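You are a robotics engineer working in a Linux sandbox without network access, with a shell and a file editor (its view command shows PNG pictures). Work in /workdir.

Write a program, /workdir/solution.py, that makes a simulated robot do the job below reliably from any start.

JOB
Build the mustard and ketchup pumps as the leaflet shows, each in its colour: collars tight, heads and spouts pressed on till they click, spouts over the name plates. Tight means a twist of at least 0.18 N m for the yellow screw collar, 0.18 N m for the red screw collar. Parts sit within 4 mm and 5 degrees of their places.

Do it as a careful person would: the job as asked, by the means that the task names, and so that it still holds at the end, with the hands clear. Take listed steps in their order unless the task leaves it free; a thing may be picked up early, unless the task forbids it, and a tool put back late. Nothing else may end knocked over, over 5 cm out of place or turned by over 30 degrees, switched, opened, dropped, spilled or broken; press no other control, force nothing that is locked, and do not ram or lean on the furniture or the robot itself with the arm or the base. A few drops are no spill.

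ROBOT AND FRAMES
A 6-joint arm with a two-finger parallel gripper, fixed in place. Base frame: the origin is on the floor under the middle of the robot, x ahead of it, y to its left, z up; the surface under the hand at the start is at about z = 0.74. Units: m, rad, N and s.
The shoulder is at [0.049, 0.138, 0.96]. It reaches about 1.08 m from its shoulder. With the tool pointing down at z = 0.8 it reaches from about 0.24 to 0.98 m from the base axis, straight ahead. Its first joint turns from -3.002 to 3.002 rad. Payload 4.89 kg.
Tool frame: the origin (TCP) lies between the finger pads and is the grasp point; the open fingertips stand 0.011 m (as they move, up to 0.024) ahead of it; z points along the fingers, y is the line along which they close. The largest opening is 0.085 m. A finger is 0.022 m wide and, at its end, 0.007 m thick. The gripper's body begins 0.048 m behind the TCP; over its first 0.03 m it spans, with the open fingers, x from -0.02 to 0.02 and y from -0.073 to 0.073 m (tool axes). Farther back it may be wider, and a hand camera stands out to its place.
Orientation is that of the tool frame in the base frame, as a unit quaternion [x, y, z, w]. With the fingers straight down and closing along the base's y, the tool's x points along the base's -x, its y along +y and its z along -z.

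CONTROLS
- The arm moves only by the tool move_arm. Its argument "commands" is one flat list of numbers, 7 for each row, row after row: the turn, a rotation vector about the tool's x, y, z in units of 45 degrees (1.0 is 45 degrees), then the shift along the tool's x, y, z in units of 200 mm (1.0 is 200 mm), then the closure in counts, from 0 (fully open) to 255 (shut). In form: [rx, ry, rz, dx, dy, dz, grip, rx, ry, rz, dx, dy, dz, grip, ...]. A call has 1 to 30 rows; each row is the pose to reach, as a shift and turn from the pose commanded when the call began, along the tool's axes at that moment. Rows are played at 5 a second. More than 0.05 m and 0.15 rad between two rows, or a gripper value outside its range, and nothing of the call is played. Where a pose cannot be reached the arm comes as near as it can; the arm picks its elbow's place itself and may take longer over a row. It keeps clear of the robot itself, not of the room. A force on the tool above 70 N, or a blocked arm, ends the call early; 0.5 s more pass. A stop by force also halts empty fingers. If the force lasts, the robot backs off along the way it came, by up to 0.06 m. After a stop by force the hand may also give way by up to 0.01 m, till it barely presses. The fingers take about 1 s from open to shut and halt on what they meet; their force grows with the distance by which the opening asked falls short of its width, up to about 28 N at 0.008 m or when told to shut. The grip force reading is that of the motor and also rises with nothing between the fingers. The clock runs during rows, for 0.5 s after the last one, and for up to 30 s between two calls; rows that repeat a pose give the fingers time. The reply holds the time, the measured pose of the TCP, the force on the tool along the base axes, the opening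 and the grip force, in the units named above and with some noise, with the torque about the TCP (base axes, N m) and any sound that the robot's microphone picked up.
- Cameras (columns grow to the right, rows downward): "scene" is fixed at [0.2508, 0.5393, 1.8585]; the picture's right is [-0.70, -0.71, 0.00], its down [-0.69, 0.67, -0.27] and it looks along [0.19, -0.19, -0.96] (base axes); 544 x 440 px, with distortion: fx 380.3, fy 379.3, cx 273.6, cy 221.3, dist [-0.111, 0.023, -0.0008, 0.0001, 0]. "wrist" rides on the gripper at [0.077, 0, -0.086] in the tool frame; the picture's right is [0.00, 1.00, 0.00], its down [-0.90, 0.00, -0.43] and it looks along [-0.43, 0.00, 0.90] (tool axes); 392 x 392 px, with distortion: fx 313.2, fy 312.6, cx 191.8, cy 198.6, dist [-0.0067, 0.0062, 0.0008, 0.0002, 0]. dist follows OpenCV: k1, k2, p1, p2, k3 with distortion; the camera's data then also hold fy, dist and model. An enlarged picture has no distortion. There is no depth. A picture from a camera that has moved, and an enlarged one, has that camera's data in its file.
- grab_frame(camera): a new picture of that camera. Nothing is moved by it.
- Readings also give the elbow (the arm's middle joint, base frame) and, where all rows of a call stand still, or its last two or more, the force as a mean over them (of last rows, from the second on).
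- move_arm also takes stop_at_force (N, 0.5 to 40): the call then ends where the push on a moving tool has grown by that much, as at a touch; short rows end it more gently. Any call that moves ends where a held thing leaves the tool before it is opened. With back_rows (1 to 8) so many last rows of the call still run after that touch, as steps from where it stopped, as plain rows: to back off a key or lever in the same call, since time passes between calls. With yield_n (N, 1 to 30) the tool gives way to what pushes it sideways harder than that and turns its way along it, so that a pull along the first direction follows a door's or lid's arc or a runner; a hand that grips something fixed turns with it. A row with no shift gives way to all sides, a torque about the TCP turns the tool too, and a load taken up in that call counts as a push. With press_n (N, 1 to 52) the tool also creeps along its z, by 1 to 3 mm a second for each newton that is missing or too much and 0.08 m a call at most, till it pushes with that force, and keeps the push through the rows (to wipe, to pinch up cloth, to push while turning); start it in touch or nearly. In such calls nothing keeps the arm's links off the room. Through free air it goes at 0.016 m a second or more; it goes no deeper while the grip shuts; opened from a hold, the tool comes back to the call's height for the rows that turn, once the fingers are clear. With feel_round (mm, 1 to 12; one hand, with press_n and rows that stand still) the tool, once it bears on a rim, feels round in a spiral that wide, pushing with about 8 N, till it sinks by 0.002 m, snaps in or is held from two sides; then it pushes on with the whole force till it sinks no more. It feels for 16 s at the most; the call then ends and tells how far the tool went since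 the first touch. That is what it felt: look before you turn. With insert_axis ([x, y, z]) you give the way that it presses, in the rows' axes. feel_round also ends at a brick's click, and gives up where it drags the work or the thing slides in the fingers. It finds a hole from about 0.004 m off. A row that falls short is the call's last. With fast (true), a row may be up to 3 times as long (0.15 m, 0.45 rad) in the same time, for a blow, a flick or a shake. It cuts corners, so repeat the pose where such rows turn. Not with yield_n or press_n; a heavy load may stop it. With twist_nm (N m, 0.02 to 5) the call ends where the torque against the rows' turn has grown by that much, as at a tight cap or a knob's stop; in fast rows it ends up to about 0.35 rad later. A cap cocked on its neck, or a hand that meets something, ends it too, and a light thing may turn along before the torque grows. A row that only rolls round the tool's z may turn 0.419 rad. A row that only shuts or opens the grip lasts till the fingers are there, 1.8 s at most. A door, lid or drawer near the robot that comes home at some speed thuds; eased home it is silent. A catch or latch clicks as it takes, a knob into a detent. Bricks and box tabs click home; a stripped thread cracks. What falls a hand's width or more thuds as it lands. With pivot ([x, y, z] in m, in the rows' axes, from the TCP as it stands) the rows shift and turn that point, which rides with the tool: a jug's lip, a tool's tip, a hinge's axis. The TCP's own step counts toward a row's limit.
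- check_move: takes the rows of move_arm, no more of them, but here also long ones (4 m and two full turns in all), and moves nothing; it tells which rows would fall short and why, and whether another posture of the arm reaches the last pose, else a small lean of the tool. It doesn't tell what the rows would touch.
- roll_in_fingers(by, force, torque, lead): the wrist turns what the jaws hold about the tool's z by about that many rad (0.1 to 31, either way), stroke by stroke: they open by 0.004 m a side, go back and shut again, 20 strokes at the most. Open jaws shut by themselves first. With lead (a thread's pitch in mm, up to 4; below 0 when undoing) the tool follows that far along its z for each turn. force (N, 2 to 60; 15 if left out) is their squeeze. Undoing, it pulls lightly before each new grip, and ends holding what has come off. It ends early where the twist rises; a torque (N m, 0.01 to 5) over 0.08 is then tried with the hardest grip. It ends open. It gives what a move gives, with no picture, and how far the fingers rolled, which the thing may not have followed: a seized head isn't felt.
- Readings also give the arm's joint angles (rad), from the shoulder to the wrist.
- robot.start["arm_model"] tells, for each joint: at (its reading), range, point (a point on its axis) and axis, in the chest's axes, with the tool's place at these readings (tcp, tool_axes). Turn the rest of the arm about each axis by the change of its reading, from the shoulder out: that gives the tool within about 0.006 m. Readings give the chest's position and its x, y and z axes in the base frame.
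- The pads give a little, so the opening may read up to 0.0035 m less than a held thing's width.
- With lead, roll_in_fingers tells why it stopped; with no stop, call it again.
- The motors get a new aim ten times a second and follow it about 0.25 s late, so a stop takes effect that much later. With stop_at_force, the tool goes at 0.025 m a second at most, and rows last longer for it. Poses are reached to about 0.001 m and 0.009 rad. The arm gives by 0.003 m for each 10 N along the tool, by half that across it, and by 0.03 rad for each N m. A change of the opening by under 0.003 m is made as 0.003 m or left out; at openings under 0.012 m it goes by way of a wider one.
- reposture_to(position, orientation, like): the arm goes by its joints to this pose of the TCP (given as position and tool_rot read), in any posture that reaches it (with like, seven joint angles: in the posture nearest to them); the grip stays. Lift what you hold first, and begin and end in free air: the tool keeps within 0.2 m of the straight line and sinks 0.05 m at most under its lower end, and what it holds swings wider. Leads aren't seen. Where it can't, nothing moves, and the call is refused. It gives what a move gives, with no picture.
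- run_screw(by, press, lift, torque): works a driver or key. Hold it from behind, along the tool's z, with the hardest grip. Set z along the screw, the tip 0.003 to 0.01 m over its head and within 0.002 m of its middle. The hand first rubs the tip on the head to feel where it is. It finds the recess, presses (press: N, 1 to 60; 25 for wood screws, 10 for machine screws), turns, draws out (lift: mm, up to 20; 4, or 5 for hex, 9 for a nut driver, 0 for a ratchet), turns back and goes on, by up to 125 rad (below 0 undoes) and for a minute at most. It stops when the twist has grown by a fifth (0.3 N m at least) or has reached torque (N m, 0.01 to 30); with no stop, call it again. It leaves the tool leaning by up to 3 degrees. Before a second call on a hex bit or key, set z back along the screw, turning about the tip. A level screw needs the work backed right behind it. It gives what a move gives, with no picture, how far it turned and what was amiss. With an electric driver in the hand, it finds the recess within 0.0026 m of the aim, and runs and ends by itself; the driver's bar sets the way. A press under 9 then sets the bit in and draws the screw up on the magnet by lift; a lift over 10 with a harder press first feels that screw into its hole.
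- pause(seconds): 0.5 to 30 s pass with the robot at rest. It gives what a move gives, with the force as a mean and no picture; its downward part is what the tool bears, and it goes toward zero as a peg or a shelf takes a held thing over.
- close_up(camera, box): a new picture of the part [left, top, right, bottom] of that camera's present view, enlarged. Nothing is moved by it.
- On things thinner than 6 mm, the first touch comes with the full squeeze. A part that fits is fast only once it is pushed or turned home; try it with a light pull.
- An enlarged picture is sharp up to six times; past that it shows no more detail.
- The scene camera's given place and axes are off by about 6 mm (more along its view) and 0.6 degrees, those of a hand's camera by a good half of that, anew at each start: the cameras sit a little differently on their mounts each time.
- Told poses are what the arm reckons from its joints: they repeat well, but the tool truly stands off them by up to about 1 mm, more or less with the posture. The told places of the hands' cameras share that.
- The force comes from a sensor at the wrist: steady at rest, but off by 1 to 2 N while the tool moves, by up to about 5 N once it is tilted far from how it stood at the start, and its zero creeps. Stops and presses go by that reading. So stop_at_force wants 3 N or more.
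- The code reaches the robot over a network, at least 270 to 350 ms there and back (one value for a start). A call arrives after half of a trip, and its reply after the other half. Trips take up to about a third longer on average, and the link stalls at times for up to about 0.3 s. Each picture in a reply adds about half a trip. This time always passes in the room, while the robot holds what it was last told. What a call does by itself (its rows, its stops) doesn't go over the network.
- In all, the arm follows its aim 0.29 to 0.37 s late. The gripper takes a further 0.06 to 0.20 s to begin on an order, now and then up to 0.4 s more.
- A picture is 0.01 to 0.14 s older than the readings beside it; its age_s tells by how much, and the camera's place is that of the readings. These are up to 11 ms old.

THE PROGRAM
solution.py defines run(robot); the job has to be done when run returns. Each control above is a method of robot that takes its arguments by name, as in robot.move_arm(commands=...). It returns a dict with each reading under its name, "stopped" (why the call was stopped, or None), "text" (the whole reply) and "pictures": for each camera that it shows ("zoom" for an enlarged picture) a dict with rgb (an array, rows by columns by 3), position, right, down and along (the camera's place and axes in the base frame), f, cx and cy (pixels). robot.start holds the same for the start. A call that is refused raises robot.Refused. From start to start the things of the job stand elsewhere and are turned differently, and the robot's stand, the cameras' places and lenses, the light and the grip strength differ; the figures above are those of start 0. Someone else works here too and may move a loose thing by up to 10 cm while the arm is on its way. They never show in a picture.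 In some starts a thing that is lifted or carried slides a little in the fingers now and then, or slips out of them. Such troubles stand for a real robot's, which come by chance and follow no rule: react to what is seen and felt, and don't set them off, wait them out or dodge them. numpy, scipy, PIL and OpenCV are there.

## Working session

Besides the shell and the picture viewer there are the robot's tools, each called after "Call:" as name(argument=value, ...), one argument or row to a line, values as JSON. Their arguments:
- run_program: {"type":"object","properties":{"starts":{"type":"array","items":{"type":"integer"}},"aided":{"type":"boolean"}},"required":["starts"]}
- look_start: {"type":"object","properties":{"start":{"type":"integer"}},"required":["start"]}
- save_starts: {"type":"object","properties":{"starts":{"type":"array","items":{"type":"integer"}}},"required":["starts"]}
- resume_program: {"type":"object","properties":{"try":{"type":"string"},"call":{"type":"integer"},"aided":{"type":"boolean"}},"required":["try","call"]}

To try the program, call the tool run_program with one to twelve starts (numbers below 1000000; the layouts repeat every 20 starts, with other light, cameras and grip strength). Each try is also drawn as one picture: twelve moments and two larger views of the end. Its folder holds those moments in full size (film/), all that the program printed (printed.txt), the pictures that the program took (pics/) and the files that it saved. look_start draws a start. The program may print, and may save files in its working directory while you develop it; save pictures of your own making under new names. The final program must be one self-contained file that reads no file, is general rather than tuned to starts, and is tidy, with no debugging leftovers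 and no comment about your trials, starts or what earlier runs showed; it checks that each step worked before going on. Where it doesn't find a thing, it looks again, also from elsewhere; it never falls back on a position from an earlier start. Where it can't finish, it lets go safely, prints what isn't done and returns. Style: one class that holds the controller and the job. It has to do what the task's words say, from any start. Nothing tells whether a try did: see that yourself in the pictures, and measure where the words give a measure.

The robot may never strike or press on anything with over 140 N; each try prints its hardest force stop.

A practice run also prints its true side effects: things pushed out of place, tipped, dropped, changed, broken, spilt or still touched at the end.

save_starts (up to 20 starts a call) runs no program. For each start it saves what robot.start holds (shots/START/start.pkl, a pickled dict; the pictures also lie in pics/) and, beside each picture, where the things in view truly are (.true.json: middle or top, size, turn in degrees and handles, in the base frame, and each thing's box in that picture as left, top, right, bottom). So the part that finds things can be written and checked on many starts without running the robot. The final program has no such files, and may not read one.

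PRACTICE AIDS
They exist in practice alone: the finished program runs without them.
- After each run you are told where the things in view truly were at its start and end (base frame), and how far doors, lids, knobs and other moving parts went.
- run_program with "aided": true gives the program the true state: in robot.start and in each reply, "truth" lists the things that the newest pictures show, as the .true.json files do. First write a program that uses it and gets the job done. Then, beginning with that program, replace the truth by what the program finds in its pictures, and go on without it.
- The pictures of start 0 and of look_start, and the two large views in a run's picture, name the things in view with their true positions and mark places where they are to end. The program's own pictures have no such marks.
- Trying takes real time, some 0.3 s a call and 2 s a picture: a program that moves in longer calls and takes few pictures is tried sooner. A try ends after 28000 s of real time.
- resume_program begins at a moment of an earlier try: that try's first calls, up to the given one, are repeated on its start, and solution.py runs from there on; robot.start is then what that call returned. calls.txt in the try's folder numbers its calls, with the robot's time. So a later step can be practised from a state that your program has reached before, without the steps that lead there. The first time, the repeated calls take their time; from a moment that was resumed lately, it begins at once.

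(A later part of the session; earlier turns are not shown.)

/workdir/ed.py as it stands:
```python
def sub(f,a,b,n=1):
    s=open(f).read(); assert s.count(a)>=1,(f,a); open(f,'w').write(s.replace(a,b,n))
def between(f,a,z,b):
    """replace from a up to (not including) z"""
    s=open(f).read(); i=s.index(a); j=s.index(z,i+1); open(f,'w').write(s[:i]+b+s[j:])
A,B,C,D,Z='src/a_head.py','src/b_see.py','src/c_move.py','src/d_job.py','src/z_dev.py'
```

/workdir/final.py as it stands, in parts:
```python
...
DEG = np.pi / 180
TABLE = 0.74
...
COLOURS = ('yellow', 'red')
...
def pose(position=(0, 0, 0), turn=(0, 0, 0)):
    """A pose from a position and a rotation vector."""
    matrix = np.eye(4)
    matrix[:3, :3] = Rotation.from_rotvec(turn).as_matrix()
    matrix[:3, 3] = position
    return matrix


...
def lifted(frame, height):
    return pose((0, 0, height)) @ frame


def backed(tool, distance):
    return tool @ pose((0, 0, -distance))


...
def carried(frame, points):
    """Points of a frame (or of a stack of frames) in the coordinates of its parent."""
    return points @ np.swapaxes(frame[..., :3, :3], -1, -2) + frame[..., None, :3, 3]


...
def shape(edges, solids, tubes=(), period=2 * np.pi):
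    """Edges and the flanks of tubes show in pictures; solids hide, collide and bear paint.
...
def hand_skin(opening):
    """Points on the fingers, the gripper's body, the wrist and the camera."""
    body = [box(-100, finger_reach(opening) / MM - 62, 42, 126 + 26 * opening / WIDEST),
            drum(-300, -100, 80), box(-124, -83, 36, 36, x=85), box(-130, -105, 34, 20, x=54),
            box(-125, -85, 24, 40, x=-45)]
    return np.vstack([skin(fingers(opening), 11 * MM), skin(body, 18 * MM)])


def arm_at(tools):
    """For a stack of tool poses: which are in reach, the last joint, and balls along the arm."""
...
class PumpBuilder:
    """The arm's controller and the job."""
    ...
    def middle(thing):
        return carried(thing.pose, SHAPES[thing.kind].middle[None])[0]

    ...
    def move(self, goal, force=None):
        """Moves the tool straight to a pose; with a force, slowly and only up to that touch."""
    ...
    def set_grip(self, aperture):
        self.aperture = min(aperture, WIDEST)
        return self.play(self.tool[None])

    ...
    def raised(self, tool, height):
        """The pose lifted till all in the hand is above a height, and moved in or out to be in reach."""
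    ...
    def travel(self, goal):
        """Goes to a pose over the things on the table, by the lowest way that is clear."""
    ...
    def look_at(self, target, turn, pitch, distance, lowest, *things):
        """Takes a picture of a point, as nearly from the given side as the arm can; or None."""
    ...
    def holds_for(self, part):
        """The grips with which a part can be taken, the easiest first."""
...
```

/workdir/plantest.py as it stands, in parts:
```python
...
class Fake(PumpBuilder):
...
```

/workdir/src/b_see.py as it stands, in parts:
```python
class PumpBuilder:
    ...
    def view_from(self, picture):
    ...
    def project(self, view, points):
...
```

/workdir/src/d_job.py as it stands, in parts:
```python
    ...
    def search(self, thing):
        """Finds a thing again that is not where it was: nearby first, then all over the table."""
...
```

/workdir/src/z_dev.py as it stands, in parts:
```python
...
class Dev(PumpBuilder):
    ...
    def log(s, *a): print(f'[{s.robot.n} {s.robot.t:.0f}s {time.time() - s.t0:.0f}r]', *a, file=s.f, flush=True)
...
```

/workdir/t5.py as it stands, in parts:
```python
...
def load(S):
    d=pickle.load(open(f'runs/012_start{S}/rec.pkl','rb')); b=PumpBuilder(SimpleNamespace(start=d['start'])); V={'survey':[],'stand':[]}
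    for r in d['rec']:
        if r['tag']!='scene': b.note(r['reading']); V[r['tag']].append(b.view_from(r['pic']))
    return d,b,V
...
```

```bash
cd /workdir; cat > lg.py <<'E'
import sys,re,glob
# brief view of the logs of a run: troubles, rolls, weak fits, large truth errors
for f in sorted(glob.glob(f'runs/{sys.argv[1]}_start*/log.txt')):
    print('==',f); step=''
    for l in open(f):
        l=l.rstrip()
        if 'STEP' in l: step=l.split('STEP')[1]
        show='TROUBLE' in l or 'END' in l or 'roll t' in l or 'Traceback' in l or 'insert False' in l or 'set_down' in l or 'NOTE' in l or 'thud' in l or 'crack' in l or 'out of reach' in l
        m=re.search(r'fit (\w+) v\d+ m=([\d.]+) paint=([\d.]+)',l)
        if m and m[1]!='leaflet' and (float(m[2])<0.52 or float(m[3])<0.4): show=True
        e=re.search(r'truth_err \[([^\]]*)\]',l)
        if e and m and m[1]!='leaflet' and max(abs(float(x)) for x in e[1].split())>3.2: show=True
        d=re.search(r'hand d \[([^\]]*)\] \[([^\]]*)\]',l)
        if d and (max(abs(float(x)) for x in d[1].split())>2.5 or max(abs(float(x)) for x in d[2].split())>2): show=True
        m=re.search(r'detect (\w+) \w+ \d+ \[([\d.]*)',l)
        if m and (l.endswith('None') or float(m[2])<0.15): show=True
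        if 'roll t' in l: l=l.split('roll t')[0]+' roll '+' | '.join(x for x in l.split(' | ') if re.search('torque|stopped|roll|heard',x) and 'tool_rot' not in x)[-260:]
        if show: print(step,l[:int(sys.argv[2]) if len(sys.argv)>2 else 200])
E
python3 lg.py 019
```

```text
== runs/019_start0/log.txt
 [39 60s 52r]  detect leaflet None 12 [0.11, 0.06, 0.03] (array([0.9 , 0.29, 0.74]), 'truth_err [ 4.14 -2.26 -1.  ] yaw -0.6 tilt 0.0/0')
 well red [104 217s 260r] TROUBLE RuntimeError: the well was lost: it slipped out of the fingers
 well red [109 222s 266r]  detect well None 1 [0.1, 0.05, 0.01] (array([0.52, 0.14, 0.74]), 'truth_err [ 1.11 -1.29  0.5 ] yaw -0.4 tilt 0.0/0')
 plate yellow [139 275s 312r]   fit plate v33 m=0.47 paint=0.83  d [1.11 0.43 0.  ] [-0.01  0.06  0.01] truth_err [ 1.33 -0.3  -1.  ] yaw 0.2 tilt 0.1/0
 plate red [163 317s 346r]   fit plate v37 m=0.50 paint=0.88  d [1.42 0.49 0.03] [ 0.01  0.05 -0.13] truth_err [ 1.51 -0.24 -0.97] yaw -0.3 tilt 0.0/0
 plate red [169 328s 355r] TROUBLE RuntimeError: the plate was lost: it slipped out of the fingers
 plate red [179 344s 364r]   fit plate v40 m=0.51 paint=0.88  d [1.24 0.66 0.02] [ 0.    0.05 -0.21] truth_err [ 1.72 -0.01 -0.98] yaw 0.3 tilt 0.0/0
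 plunger yellow [244 462s 460r]   fit plunger v52 m=0.49 paint=0.24  d [-0.75  0.13 -0.02] [ 0.17  0.31 -0.  ] truth_err [ 0.05 -0.55 -1.03] yaw -0.0 tilt 0.6/0
 plunger yellow [244 462s 460r] TROUBLE RuntimeError: the plunger has been moved
 plunger yellow [249 469s 466r]  detect plunger yellow 1 [] None
 plunger yellow [253 475s 472r]  detect plunger yellow 2 [] None
 plunger yellow [257 483s 479r]  detect plunger yellow 3 [] None
 plunger yellow [296 546s 548r]  detect plunger yellow 12 [] None
 plunger yellow [338 615s 620r]  detect plunger yellow 24 [] None
 plunger yellow [399 724s 722r]   fit plunger v95 m=0.59 paint=0.35  d [-0.08 -0.03 -0.2 ] [ 0.05 -0.29  0.  ] truth_err [ 1.6  -0.19 -0.67] yaw 0.0 tilt 0.2/0
 plunger red [403 731s 727r]   fit plunger v96 m=0.50 paint=0.38  d [-1.06  0.19 -0.01] [-0.04  0.36 -0.  ] truth_err [ 0.33 -0.05 -1.01] yaw 0.0 tilt 0.1/0
 plunger red [422 766s 758r]   fit plunger v99 m=0.61 paint=0.35  d [-0.09 -0.05 -0.27] [ 0.16 -0.34  0.  ] truth_err [ 1.36 -0.3  -1.19] yaw -0.0 tilt 0.4/0
 collar yellow [427 776s 763r]   fit collar v100 m=0.45 paint=0.97  d [ 0.29  0.36 -0.02] [ 0.02 -0.02  0.  ] truth_err [ 0.6  -0.26 -0.02] yaw -0.0 tilt 0.0/0
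 collar yellow [437 795s 777r]   fit plunger v102 m=0.53 paint=0.35  d [-0.13 -0.06 -0.01] [-0.   -0.28 -0.  ] truth_err [ 1.1  -0.25 -0.68] yaw -0.0 tilt 0.5/0
 collar yellow [453 886s 875r]     roll [453 886s 875r]    roll t: 885.7 | wrist_torque: [0.2, 0.16, 0.0] | fingers rolled: 12.706 | stopped: the twist at the wrist rose to the torque asked for
 collar red [461 897s 883r]   fit collar v105 m=0.48 paint=0.82  d [ 0.2   0.74 -0.03] [-0.02 -0.03  0.  ] truth_err [ 0.55 -0.72 -0.03] yaw -0.0 tilt 0.0/0
 collar red [471 914s 896r]   fit plunger v107 m=0.47 paint=0.35  d [-0.04 -0.05  0.  ] [ 0.09 -0.    0.  ] truth_err [ 1.32 -0.46 -1.18] yaw 0.0 tilt 0.4/0
 collar red [487 1004s 984r]     roll [487 1004s 984r]    roll t: 1004.0 | wrist_torque: [0.24, 0.2, -0.01] | fingers rolled: 12.409 | stopped: the twist at the wrist rose to the torque asked for
 head yellow [506 1035s 1005r]   fit plunger v112 m=0.46 paint=0.35  d [0.14 0.17 0.  ] [-0.44  0.37 -0.  ] truth_err [ 1.72 -1.51 -0.67] yaw -0.0 tilt 0.5/0
 head red [532 1078s 1043r]   fit plunger v116 m=0.44 paint=0.35  d [0.24 0.48 0.01] [-0.96  0.72  0.  ] truth_err [ 0.49 -1.73 -1.18] yaw -0.0 tilt 0.8/0
 spout yellow [547 1102s 1068r]   fit spout v118 m=0.55 paint=0.37  d [ 0.05  0.5  -0.  ] [ 0.38 -0.1  -0.01] truth_err [ 0.25 -0.47 -1.27] yaw -0.2 tilt 1.0/2
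 spout yellow [551 1108s 1071r]   fit spout v119 m=0.63 paint=0.32  d [ 0.3  -0.2   0.02] [-0.21  0.32  0.1 ] truth_err [ 0.76 -0.57 -1.14] yaw -0.1 tilt 0.6/2
 spout red [573 1143s 1097r]   fit spout v122 m=0.54 paint=0.17  d [-0.05 -0.19 -0.01] [-0.17  0.02 -0.6 ] truth_err [ 0.1  -0.68 -1.29] yaw -0.5 tilt 0.8/2
 spout red [573 1143s 1097r] TROUBLE RuntimeError: the spout has been moved
 spout red [577 1149s 1099r]  detect spout red 1 [0.0, 0.0, 0.0, 0.0] None
 spout red [585 1162s 1107r]   fit spout v125 m=0.56 paint=0.22  d [-0.08 -0.15 -0.01] [-0.43  0.02 -0.12] truth_err [ 0.17 -0.55 -1.29] yaw -0.6 tilt 0.7/2
 spout red [585 1162s 1107r] TROUBLE RuntimeError: the spout has been moved
 spout red [589 1168s 1109r]  detect spout red 1 [0.0, 0.0, 0.0, 0.0] None
 spout red [597 1181s 1116r]   fit spout v128 m=0.56 paint=0.16  d [-0.03 -0.13 -0.  ] [-0.35  0.13 -0.52] truth_err [ 0.15 -0.33 -1.3 ] yaw -0.7 tilt 0.7/2
 spout red [597 1181s 1116r] TROUBLE RuntimeError: the spout has been moved
 spout red [599 1185s 1118r] END
== runs/019_start1/log.txt
 plate yellow [132 265s 310r]    reply move_arm stopped: stopped in row 5: the held thing left the tool; the commande heard: thud F [0.3, -0.6, 0.5] p [0.4453, 0.4965, 0.9379] w 0.0385
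 plate yellow [132 265s 310r] TROUBLE RuntimeError: the plate was lost: it slipped out of the fingers
 plate red [176 344s 371r]   fit plate v39 m=0.65 paint=0.73 hand d [0.86 0.61 5.03] [ 0.02  0.99 -0.1 ] truth_err [-0.9   0.33  0.17] yaw -0.1 tilt 1.1/0
 plunger yellow [256 489s 514r]   fit plunger v52 m=0.67 paint=0.35  d [ 0.04 -0.06  0.3 ] [0.37 0.19 0.  ] truth_err [ 0.34  0.59 -1.25] yaw 0.0 tilt 0.1/0
 plunger red [278 530s 583r]   fit plunger v56 m=0.65 paint=0.35  d [-0.07  0.04 -0.21] [-0.11 -0.28 -0.  ] truth_err [ 0.05  1.37 -0.6 ] yaw 0.0 tilt 0.0/0
 collar yellow [293 560s 622r]   fit plunger v59 m=0.59 paint=0.35  d [-0.03  0.11 -0.  ] [ 0.02 -0.11  0.  ] truth_err [ 0.16  0.67 -1.26] yaw 0.0 tilt 0.0/0
 collar yellow [309 650s 741r]     roll [309 650s 741r]    roll t: 650.3 | wrist_torque: [0.01, 0.05, 0.01] | fingers rolled: 12.531 | stopped: the twist at the wrist rose to the torque asked for
 collar red [321 670s 753r]   fit collar v63 m=0.08 paint=0.00  d [-1.41 -0.58 -0.  ] [ 0. -0.  0.] truth_err [69.78 14.88 -0.01] yaw 0.0 tilt 0.0/0
 collar red [321 670s 753r] TROUBLE RuntimeError: the collar has been moved
 collar red [341 704s 776r]   fit plunger v67 m=0.61 paint=0.35  d [-0.03 -0.02  0.  ] [0.1 0.  0. ] truth_err [ 0.02  1.22 -0.6 ] yaw 0.0 tilt 0.1/0
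 collar red [355 792s 858r]     roll [355 792s 858r]    roll t: 791.6 | wrist_torque: [0.04, 0.1, 0.02] | fingers rolled: 12.898 | stopped: the twist at the wrist rose to the torque asked for
 head yellow [373 824s 877r]   fit plunger v72 m=0.57 paint=0.35  d [0.12 0.15 0.  ] [-0.43  0.29 -0.  ] truth_err [-0.35  0.38 -1.26] yaw -0.0 tilt 0.6/0
 head red [398 866s 909r]   fit plunger v76 m=0.54 paint=0.35  d [-0.02  0.25 -0.  ] [-0.54  0.01 -0.  ] truth_err [ 0.01  0.18 -0.6 ] yaw -0.0 tilt 0.5/0
 spout red [440 936s 962r]   fit spout v82 m=0.61 paint=0.29  d [ 0.3   0.75 -0.01] [ 0.27  0.08 -0.16] truth_err [-0.04  0.64 -1.45] yaw 0.1 tilt 1.1/2
 spout red [440 936s 962r] TROUBLE RuntimeError: the spout has been moved
 spout red [444 942s 965r]  detect spout red 1 [0.0, 0.0, 0.0, 0.0] None
 spout red [452 956s 973r]   fit spout v85 m=0.61 paint=0.33  d [ 0.19  0.71 -0.01] [ 0.15 -0.26  0.  ] truth_err [-0.23  0.79 -1.25] yaw -0.2 tilt 0.8/2
 spout red [456 962s 977r]   fit spout v86 m=0.68 paint=0.26  d [ 0.28 -0.06  0.02] [-0.26  0.13 -0.05] truth_err [ 0.13  0.93 -1.15] yaw -0.2 tilt 0.5/2
 spout red [456 962s 977r] TROUBLE RuntimeError: the spout has been moved
 spout red [461 969s 981r]  detect spout red 1 [0.0, 0.0, 0.0, 0.0] None
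 spout red [469 982s 988r]   fit spout v89 m=0.60 paint=0.30  d [ 0.37  0.7  -0.01] [ 0.08 -0.17  0.2 ] truth_err [-0.07  0.71 -1.3 ] yaw 0.0 tilt 0.8/2
 spout red [473 988s 992r]   fit spout v90 m=0.68 paint=0.28  d [ 0.27 -0.1   0.02] [-0.22  0.12 -0.12] truth_err [ 0.27  0.8  -1.2 ] yaw -0.1 tilt 0.6/2
 spout red [473 988s 992r] TROUBLE RuntimeError: the spout has been moved
 spout red [475 992s 994r] END
== runs/019_start13/log.txt
 [39 61s 54r]  detect leaflet None 12 [0.14, 0.09, 0.08] (array([0.99, 0.31, 0.74]), 'truth_err [ 1.74 25.63 -1.  ] yaw -0.4 tilt 0.0/0')
 [67 150s 202r]  detect spout yellow 4 [] None
 [108 214s 255r]  detect spout yellow 16 [] None
 [146 276s 300r]  detect spout yellow 28 [] None
 [147 279s 301r] END
== runs/019_start8/log.txt
 [56 96s 109r]  detect barrel None 12 [0.13, 0.06, 0.04] (array([0.75, 0.46, 0.74]), 'truth_err [-0.58  1.92  0.5 ] yaw 0.0 tilt 0.0/0')
 plate yellow [125 249s 301r] TROUBLE RuntimeError: the fingers met something at the plate
 plate yellow [141 270s 320r]  set_down [0.46 0.62 0.74]
 plate yellow [153 294s 337r]   fit plate v34 m=0.51 paint=0.82  d [ 1.87  2.81 -0.09] [-0.02  0.04 -1.63] truth_err [-0.28  1.01  0.75] yaw 0.4 tilt 0.3/0
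 plate yellow [157 300s 341r]   fit plate v35 m=0.46 paint=0.71  d [ 0.2   0.05 -0.15] [-0.    0.01 -0.54] truth_err [-0.08  1.07  0.6 ] yaw -0.2 tilt 0.3/0
 barrel yellow [199 374s 395r]   fit barrel v42 m=0.21 paint=0.34  d [ 1.78  2.16 -0.  ] [-0.05  0.02  0.  ] truth_err [-21.78 -40.87  45.5 ] yaw -0.0 tilt 0.1/88
 barrel yellow [199 374s 395r] TROUBLE RuntimeError: the barrel has been moved
 barrel yellow [203 379s 398r]  detect barrel None 1 [0.04, 0.02, 0.01] None
 barrel yellow [207 386s 403r]  detect barrel None 2 [0.04, 0.02, 0.03] None
 barrel yellow [212 397s 410r]  detect barrel None 3 [0.04, 0.02, 0.02] None
 barrel yellow [254 460s 456r]  detect barrel None 12 [0.05, 0.07, 0.04] None
 barrel yellow [296 531s 531r]  detect barrel None 24 [0.04, 0.03, 0.02] None
 barrel yellow [334 599s 614r]  detect barrel None 36 [0.03, 0.03, 0.02] None
 barrel yellow [334 599s 614r] TROUBLE RuntimeError: the  barrel was not found
 barrel yellow [338 619s 629r]  detect barrel None 1 [0.06, 0.02, 0.01] None
 barrel yellow [342 626s 637r]  detect barrel None 2 [0.04, 0.02, 0.01] None
 barrel yellow [347 636s 648r]  detect barrel None 3 [0.04, 0.02, 0.01] None
 barrel yellow [389 703s 703r]  detect barrel None 12 [0.05, 0.04, 0.07] None
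 barrel yellow [431 772s 745r]  detect barrel None 24 [0.04, 0.03, 0.03] None
 barrel yellow [469 844s 796r]  detect barrel None 36 [0.03, 0.03, 0.02] None
 barrel yellow [469 844s 796r] TROUBLE RuntimeError: the  barrel was not found
 barrel yellow [471 864s 802r] END
```

```bash
cd /workdir; awk -F'[][ ]' '$2>=112 && $2<=160' runs/019_start8/log.txt | cut -c1-200; echo; awk -F'[][ ]' '($2>=92 && $2<=120) || ($2>=160 && $2<=185)' runs/019_start0/log.txt | cut -c1-200; echo;  awk -F'[][ ]' '($2>=120 && $2<=180)' runs/019_start1/log.txt | cut -c1-200; sed -n '98,106p;165,171p' runs/019_start0/calls.txt; ls runs/019_start8/film
```

```text
[112 227s 283r]    reply move_arm stopped: stopped in row 14: the force on the tool changed by as much  heard: None F [-0.1, -0.4, 0.6] p [0.7678, 0.1368, 0.844] w 0.056 
[113 228s 285r]  insert True [0 0] dz -0.1 w 56.0
[117 232s 289r]   fit well v29 m=0.85 paint=0.95  d [ 0.04  0.08 -0.47] [-0.03  0.13  0.07] truth_err [ 0.19  0.9  -0.11] yaw 0.4 tilt 0.1/0 
[117 232s 289r] STEP plate yellow
[117 232s 290r]  hold cost 5.12 centre [ 0. 20. 25.] tilt 40 roll -0.28 at [0.829, 0.685, 0.779]
[123 243s 298r]   fit plate v30 m=0.60 paint=0.86  d [ 0.92 -0.59  0.02] [-0.03  0.1  -0.22] truth_err [ 0.51  1.69 -0.98] yaw 0.2 tilt 0.1/0 
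[125 249s 301r]    reply move_arm stopped: stopped in row 10: the force on the tool changed by as much  heard: None F [0.5, 0.1, 2.4] p [0.8311, 0.6842, 0.7799] w 0.054 
[125 249s 301r] TROUBLE RuntimeError: the fingers met something at the plate
[126 250s 302r]  hold cost 5.06 centre [ 0. 20. 25.] tilt 40 roll -0.27 at [0.83, 0.684, 0.779]
[132 257s 307r]   fit plate v31 m=0.59 paint=0.86  d [-0.45 -1.31 -0.  ] [-0.03  0.08 -0.2 ] truth_err [ 1.08  1.39 -0.98] yaw 0.0 tilt 0.2/0 
[136 264s 313r]   fit plate v32 m=0.62 paint=0.85  d [1.08 1.59 0.39] [-0.03  0.05  0.14] truth_err [ 1.17  1.99 -0.58] yaw 0.1 tilt 0.2/0 
[141 270s 320r]   fit plate v33 m=0.58 paint=0.65 hand d [1.49 0.3  1.2 ] [ 0.03  0.11 -0.05] truth_err [-2.21 -1.65  0.52] yaw 1.2 tilt 0.4/0 
[141 270s 320r]  set_down [0.46 0.62 0.74]
[145 282s 330r]    reply move_arm stopped: stopped in row 11: the force on the tool changed by as much  heard: None F [0.3, -0.3, 1.3] p [0.437, 0.5998, 0.783] w 0.0333 
[147 285s 332r]  hold cost 0.07 centre [ 0.  0. 13.] tilt 0 roll 0.29 at [0.46, 0.62, 0.77]
[153 294s 337r]   fit plate v34 m=0.51 paint=0.82  d [ 1.87  2.81 -0.09] [-0.02  0.04 -1.63] truth_err [-0.28  1.01  0.75] yaw 0.4 tilt 0.3/0 
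[157 300s 341r]   fit plate v35 m=0.46 paint=0.71  d [ 0.2   0.05 -0.15] [-0.    0.01 -0.54] truth_err [-0.08  1.07  0.6 ] yaw -0.2 tilt 0.3/0 

[92 196s 242r]   fit well v25 m=0.76 paint=0.76  d [-0.04 -0.14 -0.32] [ 0.16 -0.06 -0.19] truth_err [ 0.62 -0.14  0.42] yaw 0.1 tilt 0.7/0 
[92 196s 242r] STEP well red
[92 196s 242r]  hold cost 0.88 centre [ 0.  0. 85.] tilt 0 roll -0.28 at [0.525, 0.159, 0.834]
[98 205s 250r]   fit well v26 m=0.80 paint=0.73  d [ 0.43  0.19 -0.07] [-0.01  0.02 -0.22] truth_err [ 1.32 -0.47  0.43] yaw 0.0 tilt 0.0/0 
[102 212s 256r]   fit well v27 m=0.84 paint=0.58  d [0.48 0.17 0.07] [ 0.   -0.   -0.01] truth_err [ 1.8  -0.3   0.51] yaw 0.0 tilt 0.0/0 
[104 217s 260r]    reply move_arm stopped: stopped in row 2: the held thing left the tool; the commande heard: None F [0.3, -0.2, 0.0] p [0.5254, 0.1595, 0.8793] w 0.0424 
[104 217s 260r] TROUBLE RuntimeError: the well was lost: it slipped out of the fingers
[109 222s 266r]  detect well None 1 [0.1, 0.05, 0.01] (array([0.52, 0.14, 0.74]), 'truth_err [ 1.11 -1.29  0.5 ] yaw -0.4 tilt 0.0/0')
[109 222s 266r]  hold cost 0.83 centre [ 0.  0. 85.] tilt 0 roll -0.08 at [0.516, 0.143, 0.834]
[114 230s 272r]   fit well v29 m=0.84 paint=0.69  d [ 0.05  0.4  -0.09] [-0.    0.03  0.04] truth_err [ 1.19 -0.88  0.41] yaw -0.4 tilt 0.0/0 
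[118 237s 276r]   fit well v30 m=0.81 paint=0.55  d [0.18 0.15 0.1 ] [-0.   -0.04  0.05] truth_err [ 1.33 -0.73  0.5 ] yaw -0.3 tilt 0.0/0 
[163 317s 346r]   fit plate v37 m=0.50 paint=0.88  d [1.42 0.49 0.03] [ 0.01  0.05 -0.13] truth_err [ 1.51 -0.24 -0.97] yaw -0.3 tilt 0.0/0 
[167 324s 352r]   fit plate v38 m=0.64 paint=0.82  d [ 0.34 -0.03  0.1 ] [ 0.02  0.11 -0.12] truth_err [ 1.87 -0.28 -0.87] yaw -0.4 tilt 0.2/0 
[169 328s 355r]    reply move_arm stopped: stopped in row 2: the held thing left the tool; the commande heard: None F [0.6, 0.3, -0.3] p [0.4584, -0.1262, 0.813] w 0.0349 
[169 328s 355r] TROUBLE RuntimeError: the plate was lost: it slipped out of the fingers
[174 334s 359r]  detect plate red 1 [0.19, 0.05, 0.04] (array([ 0.46, -0.12,  0.74]), 'truth_err [ 0.47 -0.67 -1.  ] yaw 0.5 tilt 0.0/0')
[174 334s 360r]  hold cost 0.07 centre [ 0.  0. 13.] tilt 0 roll -0.60 at [0.458, -0.123, 0.768]
[179 344s 364r]   fit plate v40 m=0.51 paint=0.88  d [1.24 0.66 0.02] [ 0.    0.05 -0.21] truth_err [ 1.72 -0.01 -0.98] yaw 0.3 tilt 0.0/0 
[183 350s 368r]   fit plate v41 m=0.62 paint=0.84  d [0.44 0.16 0.1 ] [ 0.    0.11 -0.02] truth_err [ 2.19  0.14 -0.88] yaw 0.2 tilt 0.2/0 

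[120 241s 293r]   fit well v29 m=0.81 paint=0.95  d [ 0.06 -0.09 -0.22] [0.23 0.13 0.2 ] truth_err [-0.58  0.54  0.33] yaw -0.3 tilt 0.1/0 
[120 241s 293r] STEP plate yellow
[120 241s 295r]  hold cost 0.10 centre [ 0.  0. 13.] tilt 0 roll -1.00 at [0.446, 0.497, 0.768]
[125 251s 301r]   fit plate v30 m=0.67 paint=0.89  d [-0.37  0.49 -0.06] [ 0.03  0.01 -0.04] truth_err [ 0.3   0.27 -1.06] yaw 0.1 tilt 0.0/0 
[129 258s 305r]   fit plate v31 m=0.78 paint=0.91  d [-0.15  0.54  0.07] [ 0.    0.   -0.06] truth_err [ 0.15  0.81 -0.99] yaw 0.0 tilt 0.0/0 
[132 265s 310r]    reply move_arm stopped: stopped in row 5: the held thing left the tool; the commande heard: thud F [0.3, -0.6, 0.5] p [0.4453, 0.4965, 0.9379] w 0.0385 
[132 265s 310r] TROUBLE RuntimeError: the plate was lost: it slipped out of the fingers
[136 271s 316r]  detect plate yellow 1 [0.29, 0.03, 0.03] (array([0.45, 0.5 , 0.74]), 'truth_err [ 0.51 -0.22 -1.  ] yaw -0.2 tilt 0.0/0')
[136 271s 318r]  hold cost 0.12 centre [ 0.  0. 13.] tilt 0 roll -0.99 at [0.447, 0.497, 0.768]
[141 282s 324r]   fit plate v33 m=0.64 paint=0.89  d [-0.58  0.61 -0.08] [ 0.03 -0.    0.07] truth_err [-0.08  0.39 -1.08] yaw -0.2 tilt 0.0/0 
[145 288s 328r]   fit plate v34 m=0.76 paint=0.92  d [-0.4   0.63  0.12] [ 0.02  0.   -0.04] truth_err [-0.48  1.01 -0.96] yaw -0.2 tilt 0.0/0 
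[151 300s 336r]   fit plate v35 m=0.74 paint=0.89 hand d [-0.48  0.45  0.23] [-0.    0.29 -0.06] truth_err [-0.87  1.05 -1.23] yaw -0.3 tilt 0.1/0 
[151 300s 336r]   fit well v35 m=0.74 paint=0.83  d [ 0.24 -0.39  0.  ] [0.01 0.01 0.05] truth_err [0.05 0.92 0.16] yaw -0.4 tilt 0.2/0 
[155 307s 342r]    reply move_arm stopped: stopped in row 5: the force on the tool changed by as much a heard: None F [0.2, 0.0, 0.8] p [0.5566, 0.2445, 0.8654] w 0.058 
[156 308s 344r]  insert True [0 0] dz 0.2 w 58.0
[160 312s 348r]   fit plate v36 m=0.68 paint=0.86  d [-0.22  0.08 -0.89] [ 0.2  -0.   -0.14] truth_err [-1.    1.08 -1.71] yaw -0.1 tilt 0.3/0 
[160 312s 348r] STEP plate red
[160 312s 350r]  hold cost 0.29 centre [ 0.  0. 13.] tilt 0 roll -2.25 at [0.635, -0.249, 0.768]
[165 323s 357r]   fit plate v37 m=0.64 paint=0.82  d [ 0.71  0.34 -0.04] [ 0.   -0.01 -0.04] truth_err [-0.44  0.88 -1.04] yaw -0.6 tilt 0.0/0 
[169 330s 361r]   fit plate v38 m=0.75 paint=0.84  d [-0.33  0.21  0.02] [-0.   -0.   -0.02] truth_err [-0.77  1.09 -1.03] yaw -0.7 tilt 0.0/0 
[176 344s 371r]   fit plate v39 m=0.65 paint=0.73 hand d [0.86 0.61 5.03] [ 0.02  0.99 -0.1 ] truth_err [-0.9   0.33  0.17] yaw -0.1 tilt 1.1/0 
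[176 344s 371r]   fit well v39 m=0.64 paint=0.83  d [-0.14  0.14 -0.  ] [-0.   -0.   -0.04] truth_err [-0.73  0.68  0.33] yaw -0.3 tilt 0.1/0 
[180 351s 375r]    reply move_arm stopped: stopped in row 5: the force on the tool changed by as much a heard: None F [0.1, -0.4, 1.1] p [0.6609, 0.2449, 0.8712] w 0.058 
98 205.4 s grab_frame
99 207.5 s move_arm
100 210.3 s move_arm
101 211.6 s pause
102 212.0 s close_up
103 215.0 s move_arm
104 216.7 s move_arm
105 218.2 s move_arm
106 219.4 s move_arm
165 322.5 s move_arm
166 323.8 s pause
167 324.1 s close_up
168 326.9 s move_arm
169 328.5 s move_arm
170 329.9 s move_arm
171 331.4 s move_arm
00_0s.png
01_25s.png
02_50s.png
03_131s.png
04_169s.png
05_211s.png
06_263s.png
07_330s.png
08_412s.png
09_568s.png
10_704s.png
11_864s.png
```

View /workdir/runs/019_start8/film.png

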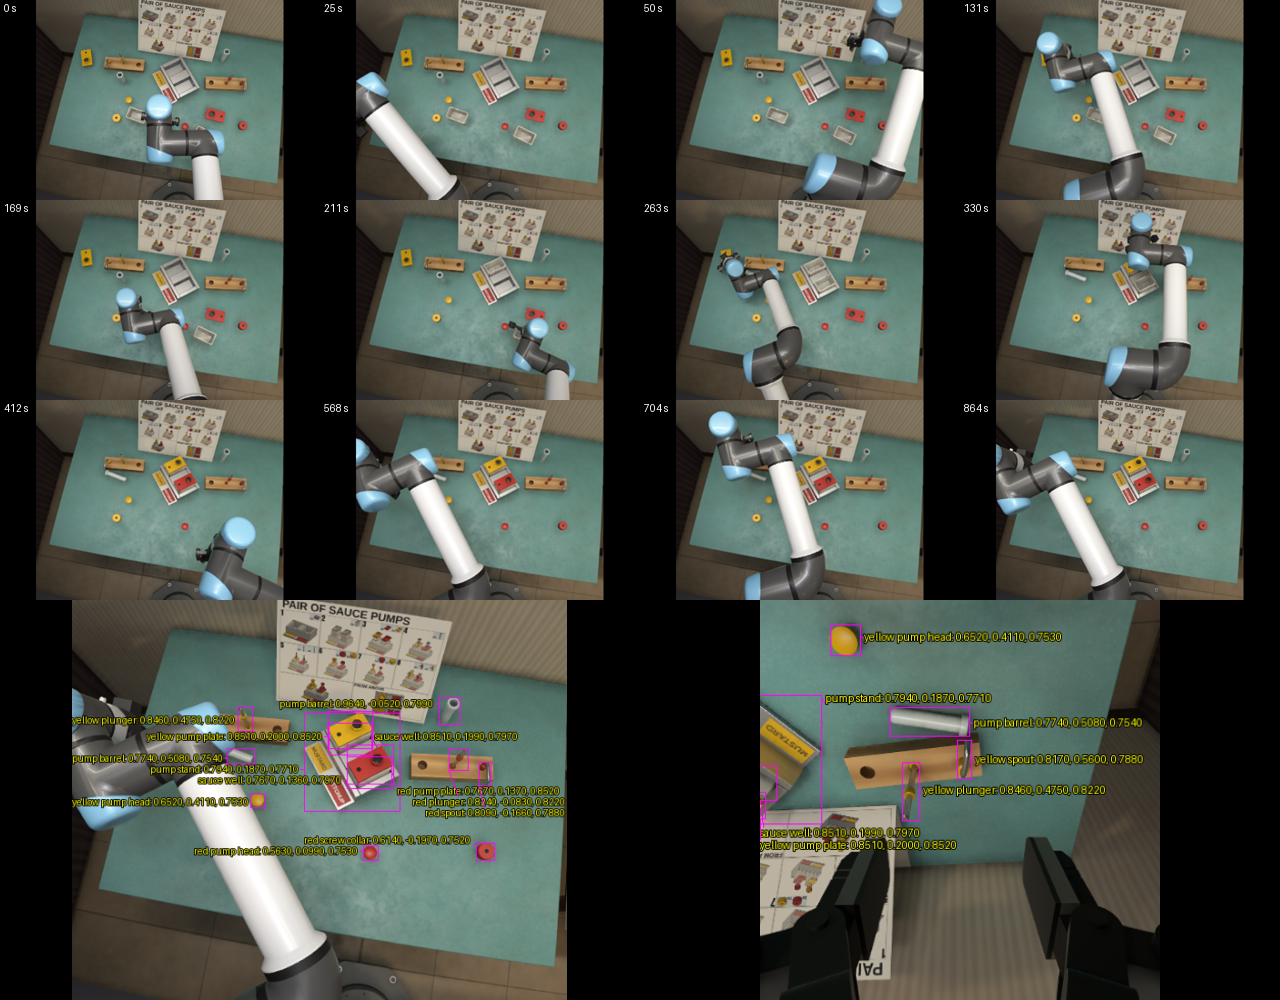

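```bash
cd /workdir; cat > t8.py <<'E'
exec(open('plantest.py').read().split("for S in")[0])
from PIL import Image
outs=[]
def draw(S,img,tool,name):
    d=pickle.load(open(f'shots/{S}/start.pkl','rb')); b=Fake(SimpleNamespace(start=d)); v=b.view_from(d['pictures']['scene'])
    if img is None: img=d['pictures']['scene']['rgb']; tool=b.tool
    k=3*544/img.shape[1]; im=cv2.resize(img,None,fx=k,fy=k,interpolation=cv2.INTER_CUBIC)
    a=arm_at(tool[None]); P=b.project(v,a.balls[0])*3
    for p,c,r in zip(P,a.balls[0],a.radii):
        z=(c-v.camera[:3,3])@v.camera[:3,2]; cv2.circle(im,tuple(p.astype(int).tolist()),int(3*r*v.focal[0]/z),(0,255,0),1)
    for p in b.project(v,carried(tool,hand_skin(0.085)))*3: cv2.circle(im,tuple(p.astype(int).tolist()),1,(255,0,255),-1)
    c=P[30].astype(int); x=np.clip(c[0]-300,0,im.shape[1]-600); y=np.clip(c[1]-300,0,im.shape[0]-600); outs.append(im[y:y+600,x:x+600])
R=pickle.load(open('runs/019_start8/rec.pkl','rb'))
draw(8,np.array(Image.open('runs/019_start8/film/06_263s.png').convert('RGB')),R['pics'][32]['tool'],'a')
for S in (18,14,12,1,9): draw(S,None,None,'')
Image.fromarray(np.vstack([np.hstack(outs[:3]),np.hstack(outs[3:])])).save('v/arm.png')
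T=R['pics'][32]['tool']; a=arm_at(T[None]); print(a.balls[0,20:].round(3))
E
python3 t8.py
```

```text
[[0.65 0.35 0.94]
 [0.68 0.37 0.93]
 [0.7  0.39 0.92]
 [0.73 0.41 0.9 ]
 [0.74 0.39 0.9 ]
 [0.74 0.4  0.9 ]
 [0.73 0.42 0.9 ]
 [0.72 0.43 0.9 ]
 [0.71 0.45 0.9 ]
 [0.7  0.46 0.9 ]
 [0.69 0.47 0.9 ]
 [0.69 0.49 0.9 ]
 [0.68 0.5  0.9 ]
 [0.67 0.52 0.9 ]
 [0.66 0.53 0.9 ]
 [0.65 0.54 0.9 ]
 [0.65 0.51 0.89]
 [0.65 0.52 0.89]
 [0.66 0.52 0.9 ]
 [0.67 0.53 0.91]
 [0.68 0.53 0.92]
 [0.69 0.54 0.93]
 [0.7  0.54 0.94]
 [0.71 0.55 0.94]
 [0.72 0.55 0.95]
 [0.73 0.56 0.96]
 [0.74 0.56 0.97]
 [0.75 0.57 0.98]]
```

View /workdir/v/arm.png

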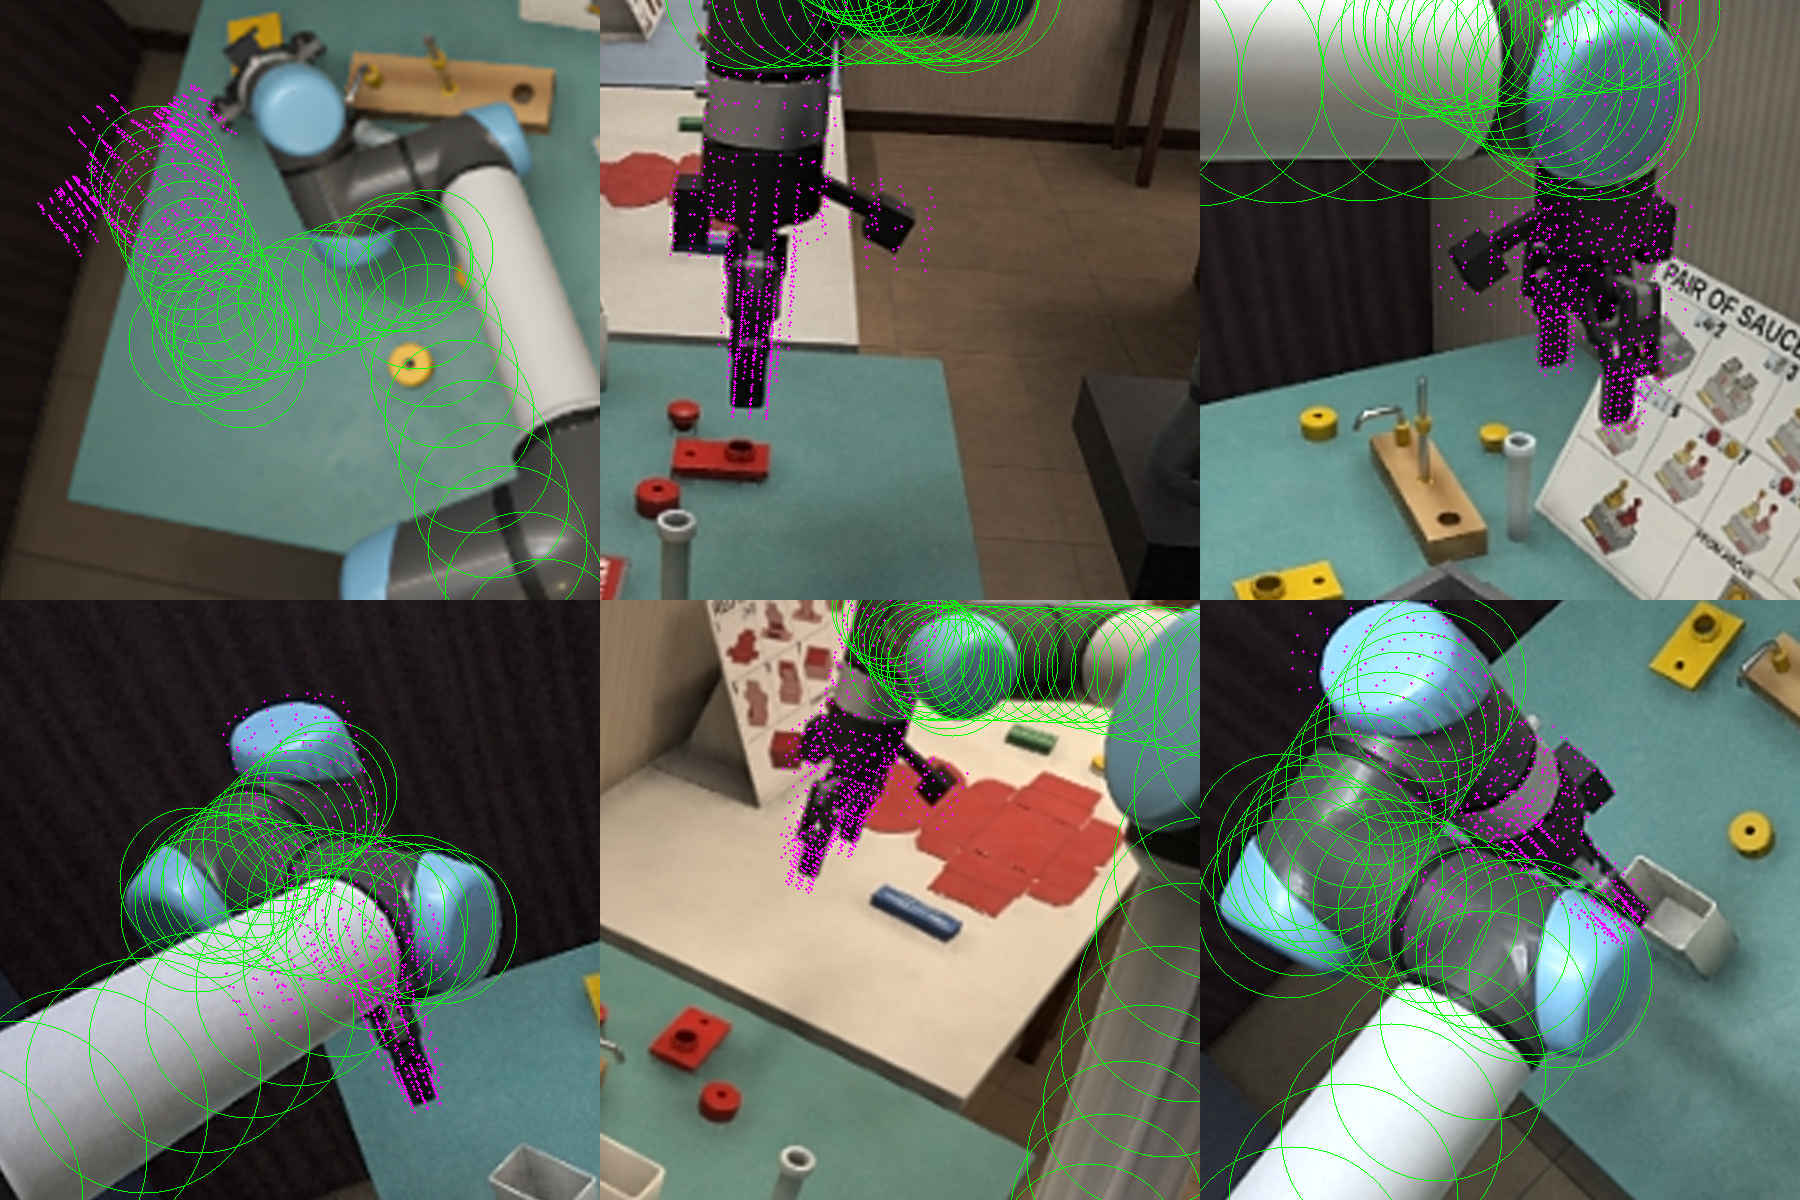

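```bash
cd /workdir
cat > ex7.py <<'E'

def run(robot):
    b=PumpBuilder(robot); f=open('log.txt','w')
    def log(*a): print(*a,file=f,flush=True)
    def tpose(t):
        T=pose((t['centre'][0],t['centre'][1],t['foot_top_z'][0]),(0,0,t['yaw']*DEG))
        return T@pose((0,0.024,0)) if 'spout' in t['name'] else T
    for t in robot.start['truth']:
        k=t['name'].split()[-1]; c=t['name'].split()[0]
        if any(np.linalg.norm(tpose(t)-o.pose)<1e-3 for o in b.things): continue
        if k!='block': b.things.append(SimpleNamespace(kind=k,colour=c if c in COLOURS else None,pose=tpose(t),name=t['name']))
        if k=='plunger': b.things.append(SimpleNamespace(kind='block',colour=None,pose=lifted(tpose(t),-0.006),name='b'))
    def truth(p):
        L=[t for cam in ('wrist',) for t in robot.grab_frame(camera=cam)['truth'] if t['name']==p.name]
        return min(L,key=lambda t:np.linalg.norm(t['centre']-b.middle(p)),default=None)
    parts=[p for k in ('barrel','head','plunger','spout','collar') for p in b.things if p.kind==k and np.hypot(p.pose[0,3]-.06,p.pose[1,3])<.88 and p.pose[0,3]<.8]
    for rnd in range(2):
      for p in parts:
        for n in range(3):
            if getattr(p,'gone',0): break
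            stage='go'
            try:
                h=b.holds_for(p)[0]; b.set_grip(h.width+.02)
                if n==0: b.travel(backed(p.pose@h.tool,.09))
                else: b.move(backed(p.pose@h.tool,.06))
                t=truth(p)
                if t is None or t['tilt']>6 or abs(t['foot_top_z'][0]-p.pose[2,3])>.004: log('gone',p.name,t); p.gone=1; break
                if np.linalg.norm(tpose(t)[:3,3]-p.pose[:3,3])>.01: log('moved',p.name,p.pose[:3,3],t)
                p.pose=tpose(t); h=b.holds_for(p)[0]; b.move(backed(p.pose@h.tool,.05)); b.move(p.pose@h.tool); b.set_grip(0); b.held,b.hold=p,h; T=b.tool; home=p.pose
                stage='lift'; b.move(lifted(T,.045)); stage='raise'; U=b.raised(b.tool,TABLE+.17); b.move(U)
                stage='carry'; b.move(pose((-.05,-.2*np.sign(T[1,3]-.2),0))@U); stage='back'; b.move(U)
                t=truth(p); e=(t['centre']-b.middle(p)) if t else np.zeros(3)
                stage='lower'; b.move(pose(-e)@lifted(T,.035)); b.move(pose(-e)@lifted(T,-.003),force=6); b.held=None; b.set_grip(h.width+.014); p.pose=home
                log('ok',p.name,np.round(e*1000),t and t['tilt'])
            except RuntimeError as ex:
                z=b.tool[2,3]-T[2,3]; log('SLIP',p.name,stage,'height %.3f'%z,ex); p.pose=home; b.held=None
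                b.set_grip(.085); b.move(b.raised(b.tool,TABLE+.25)); b.look_at(b.middle(p),0,70,.35,TABLE+.2); t=truth(p); log('   ->',home[:3,3],t)
                if t is None or t['tilt']>6 or abs(t['foot_top_z'][0]-home[2,3])>.004: p.gone=1; b.things.remove(p) if 0 else None
                else: p.pose=tpose(t)
                break
E
cat final.py ex7.py > solution.py
```

```text
(no output)
```

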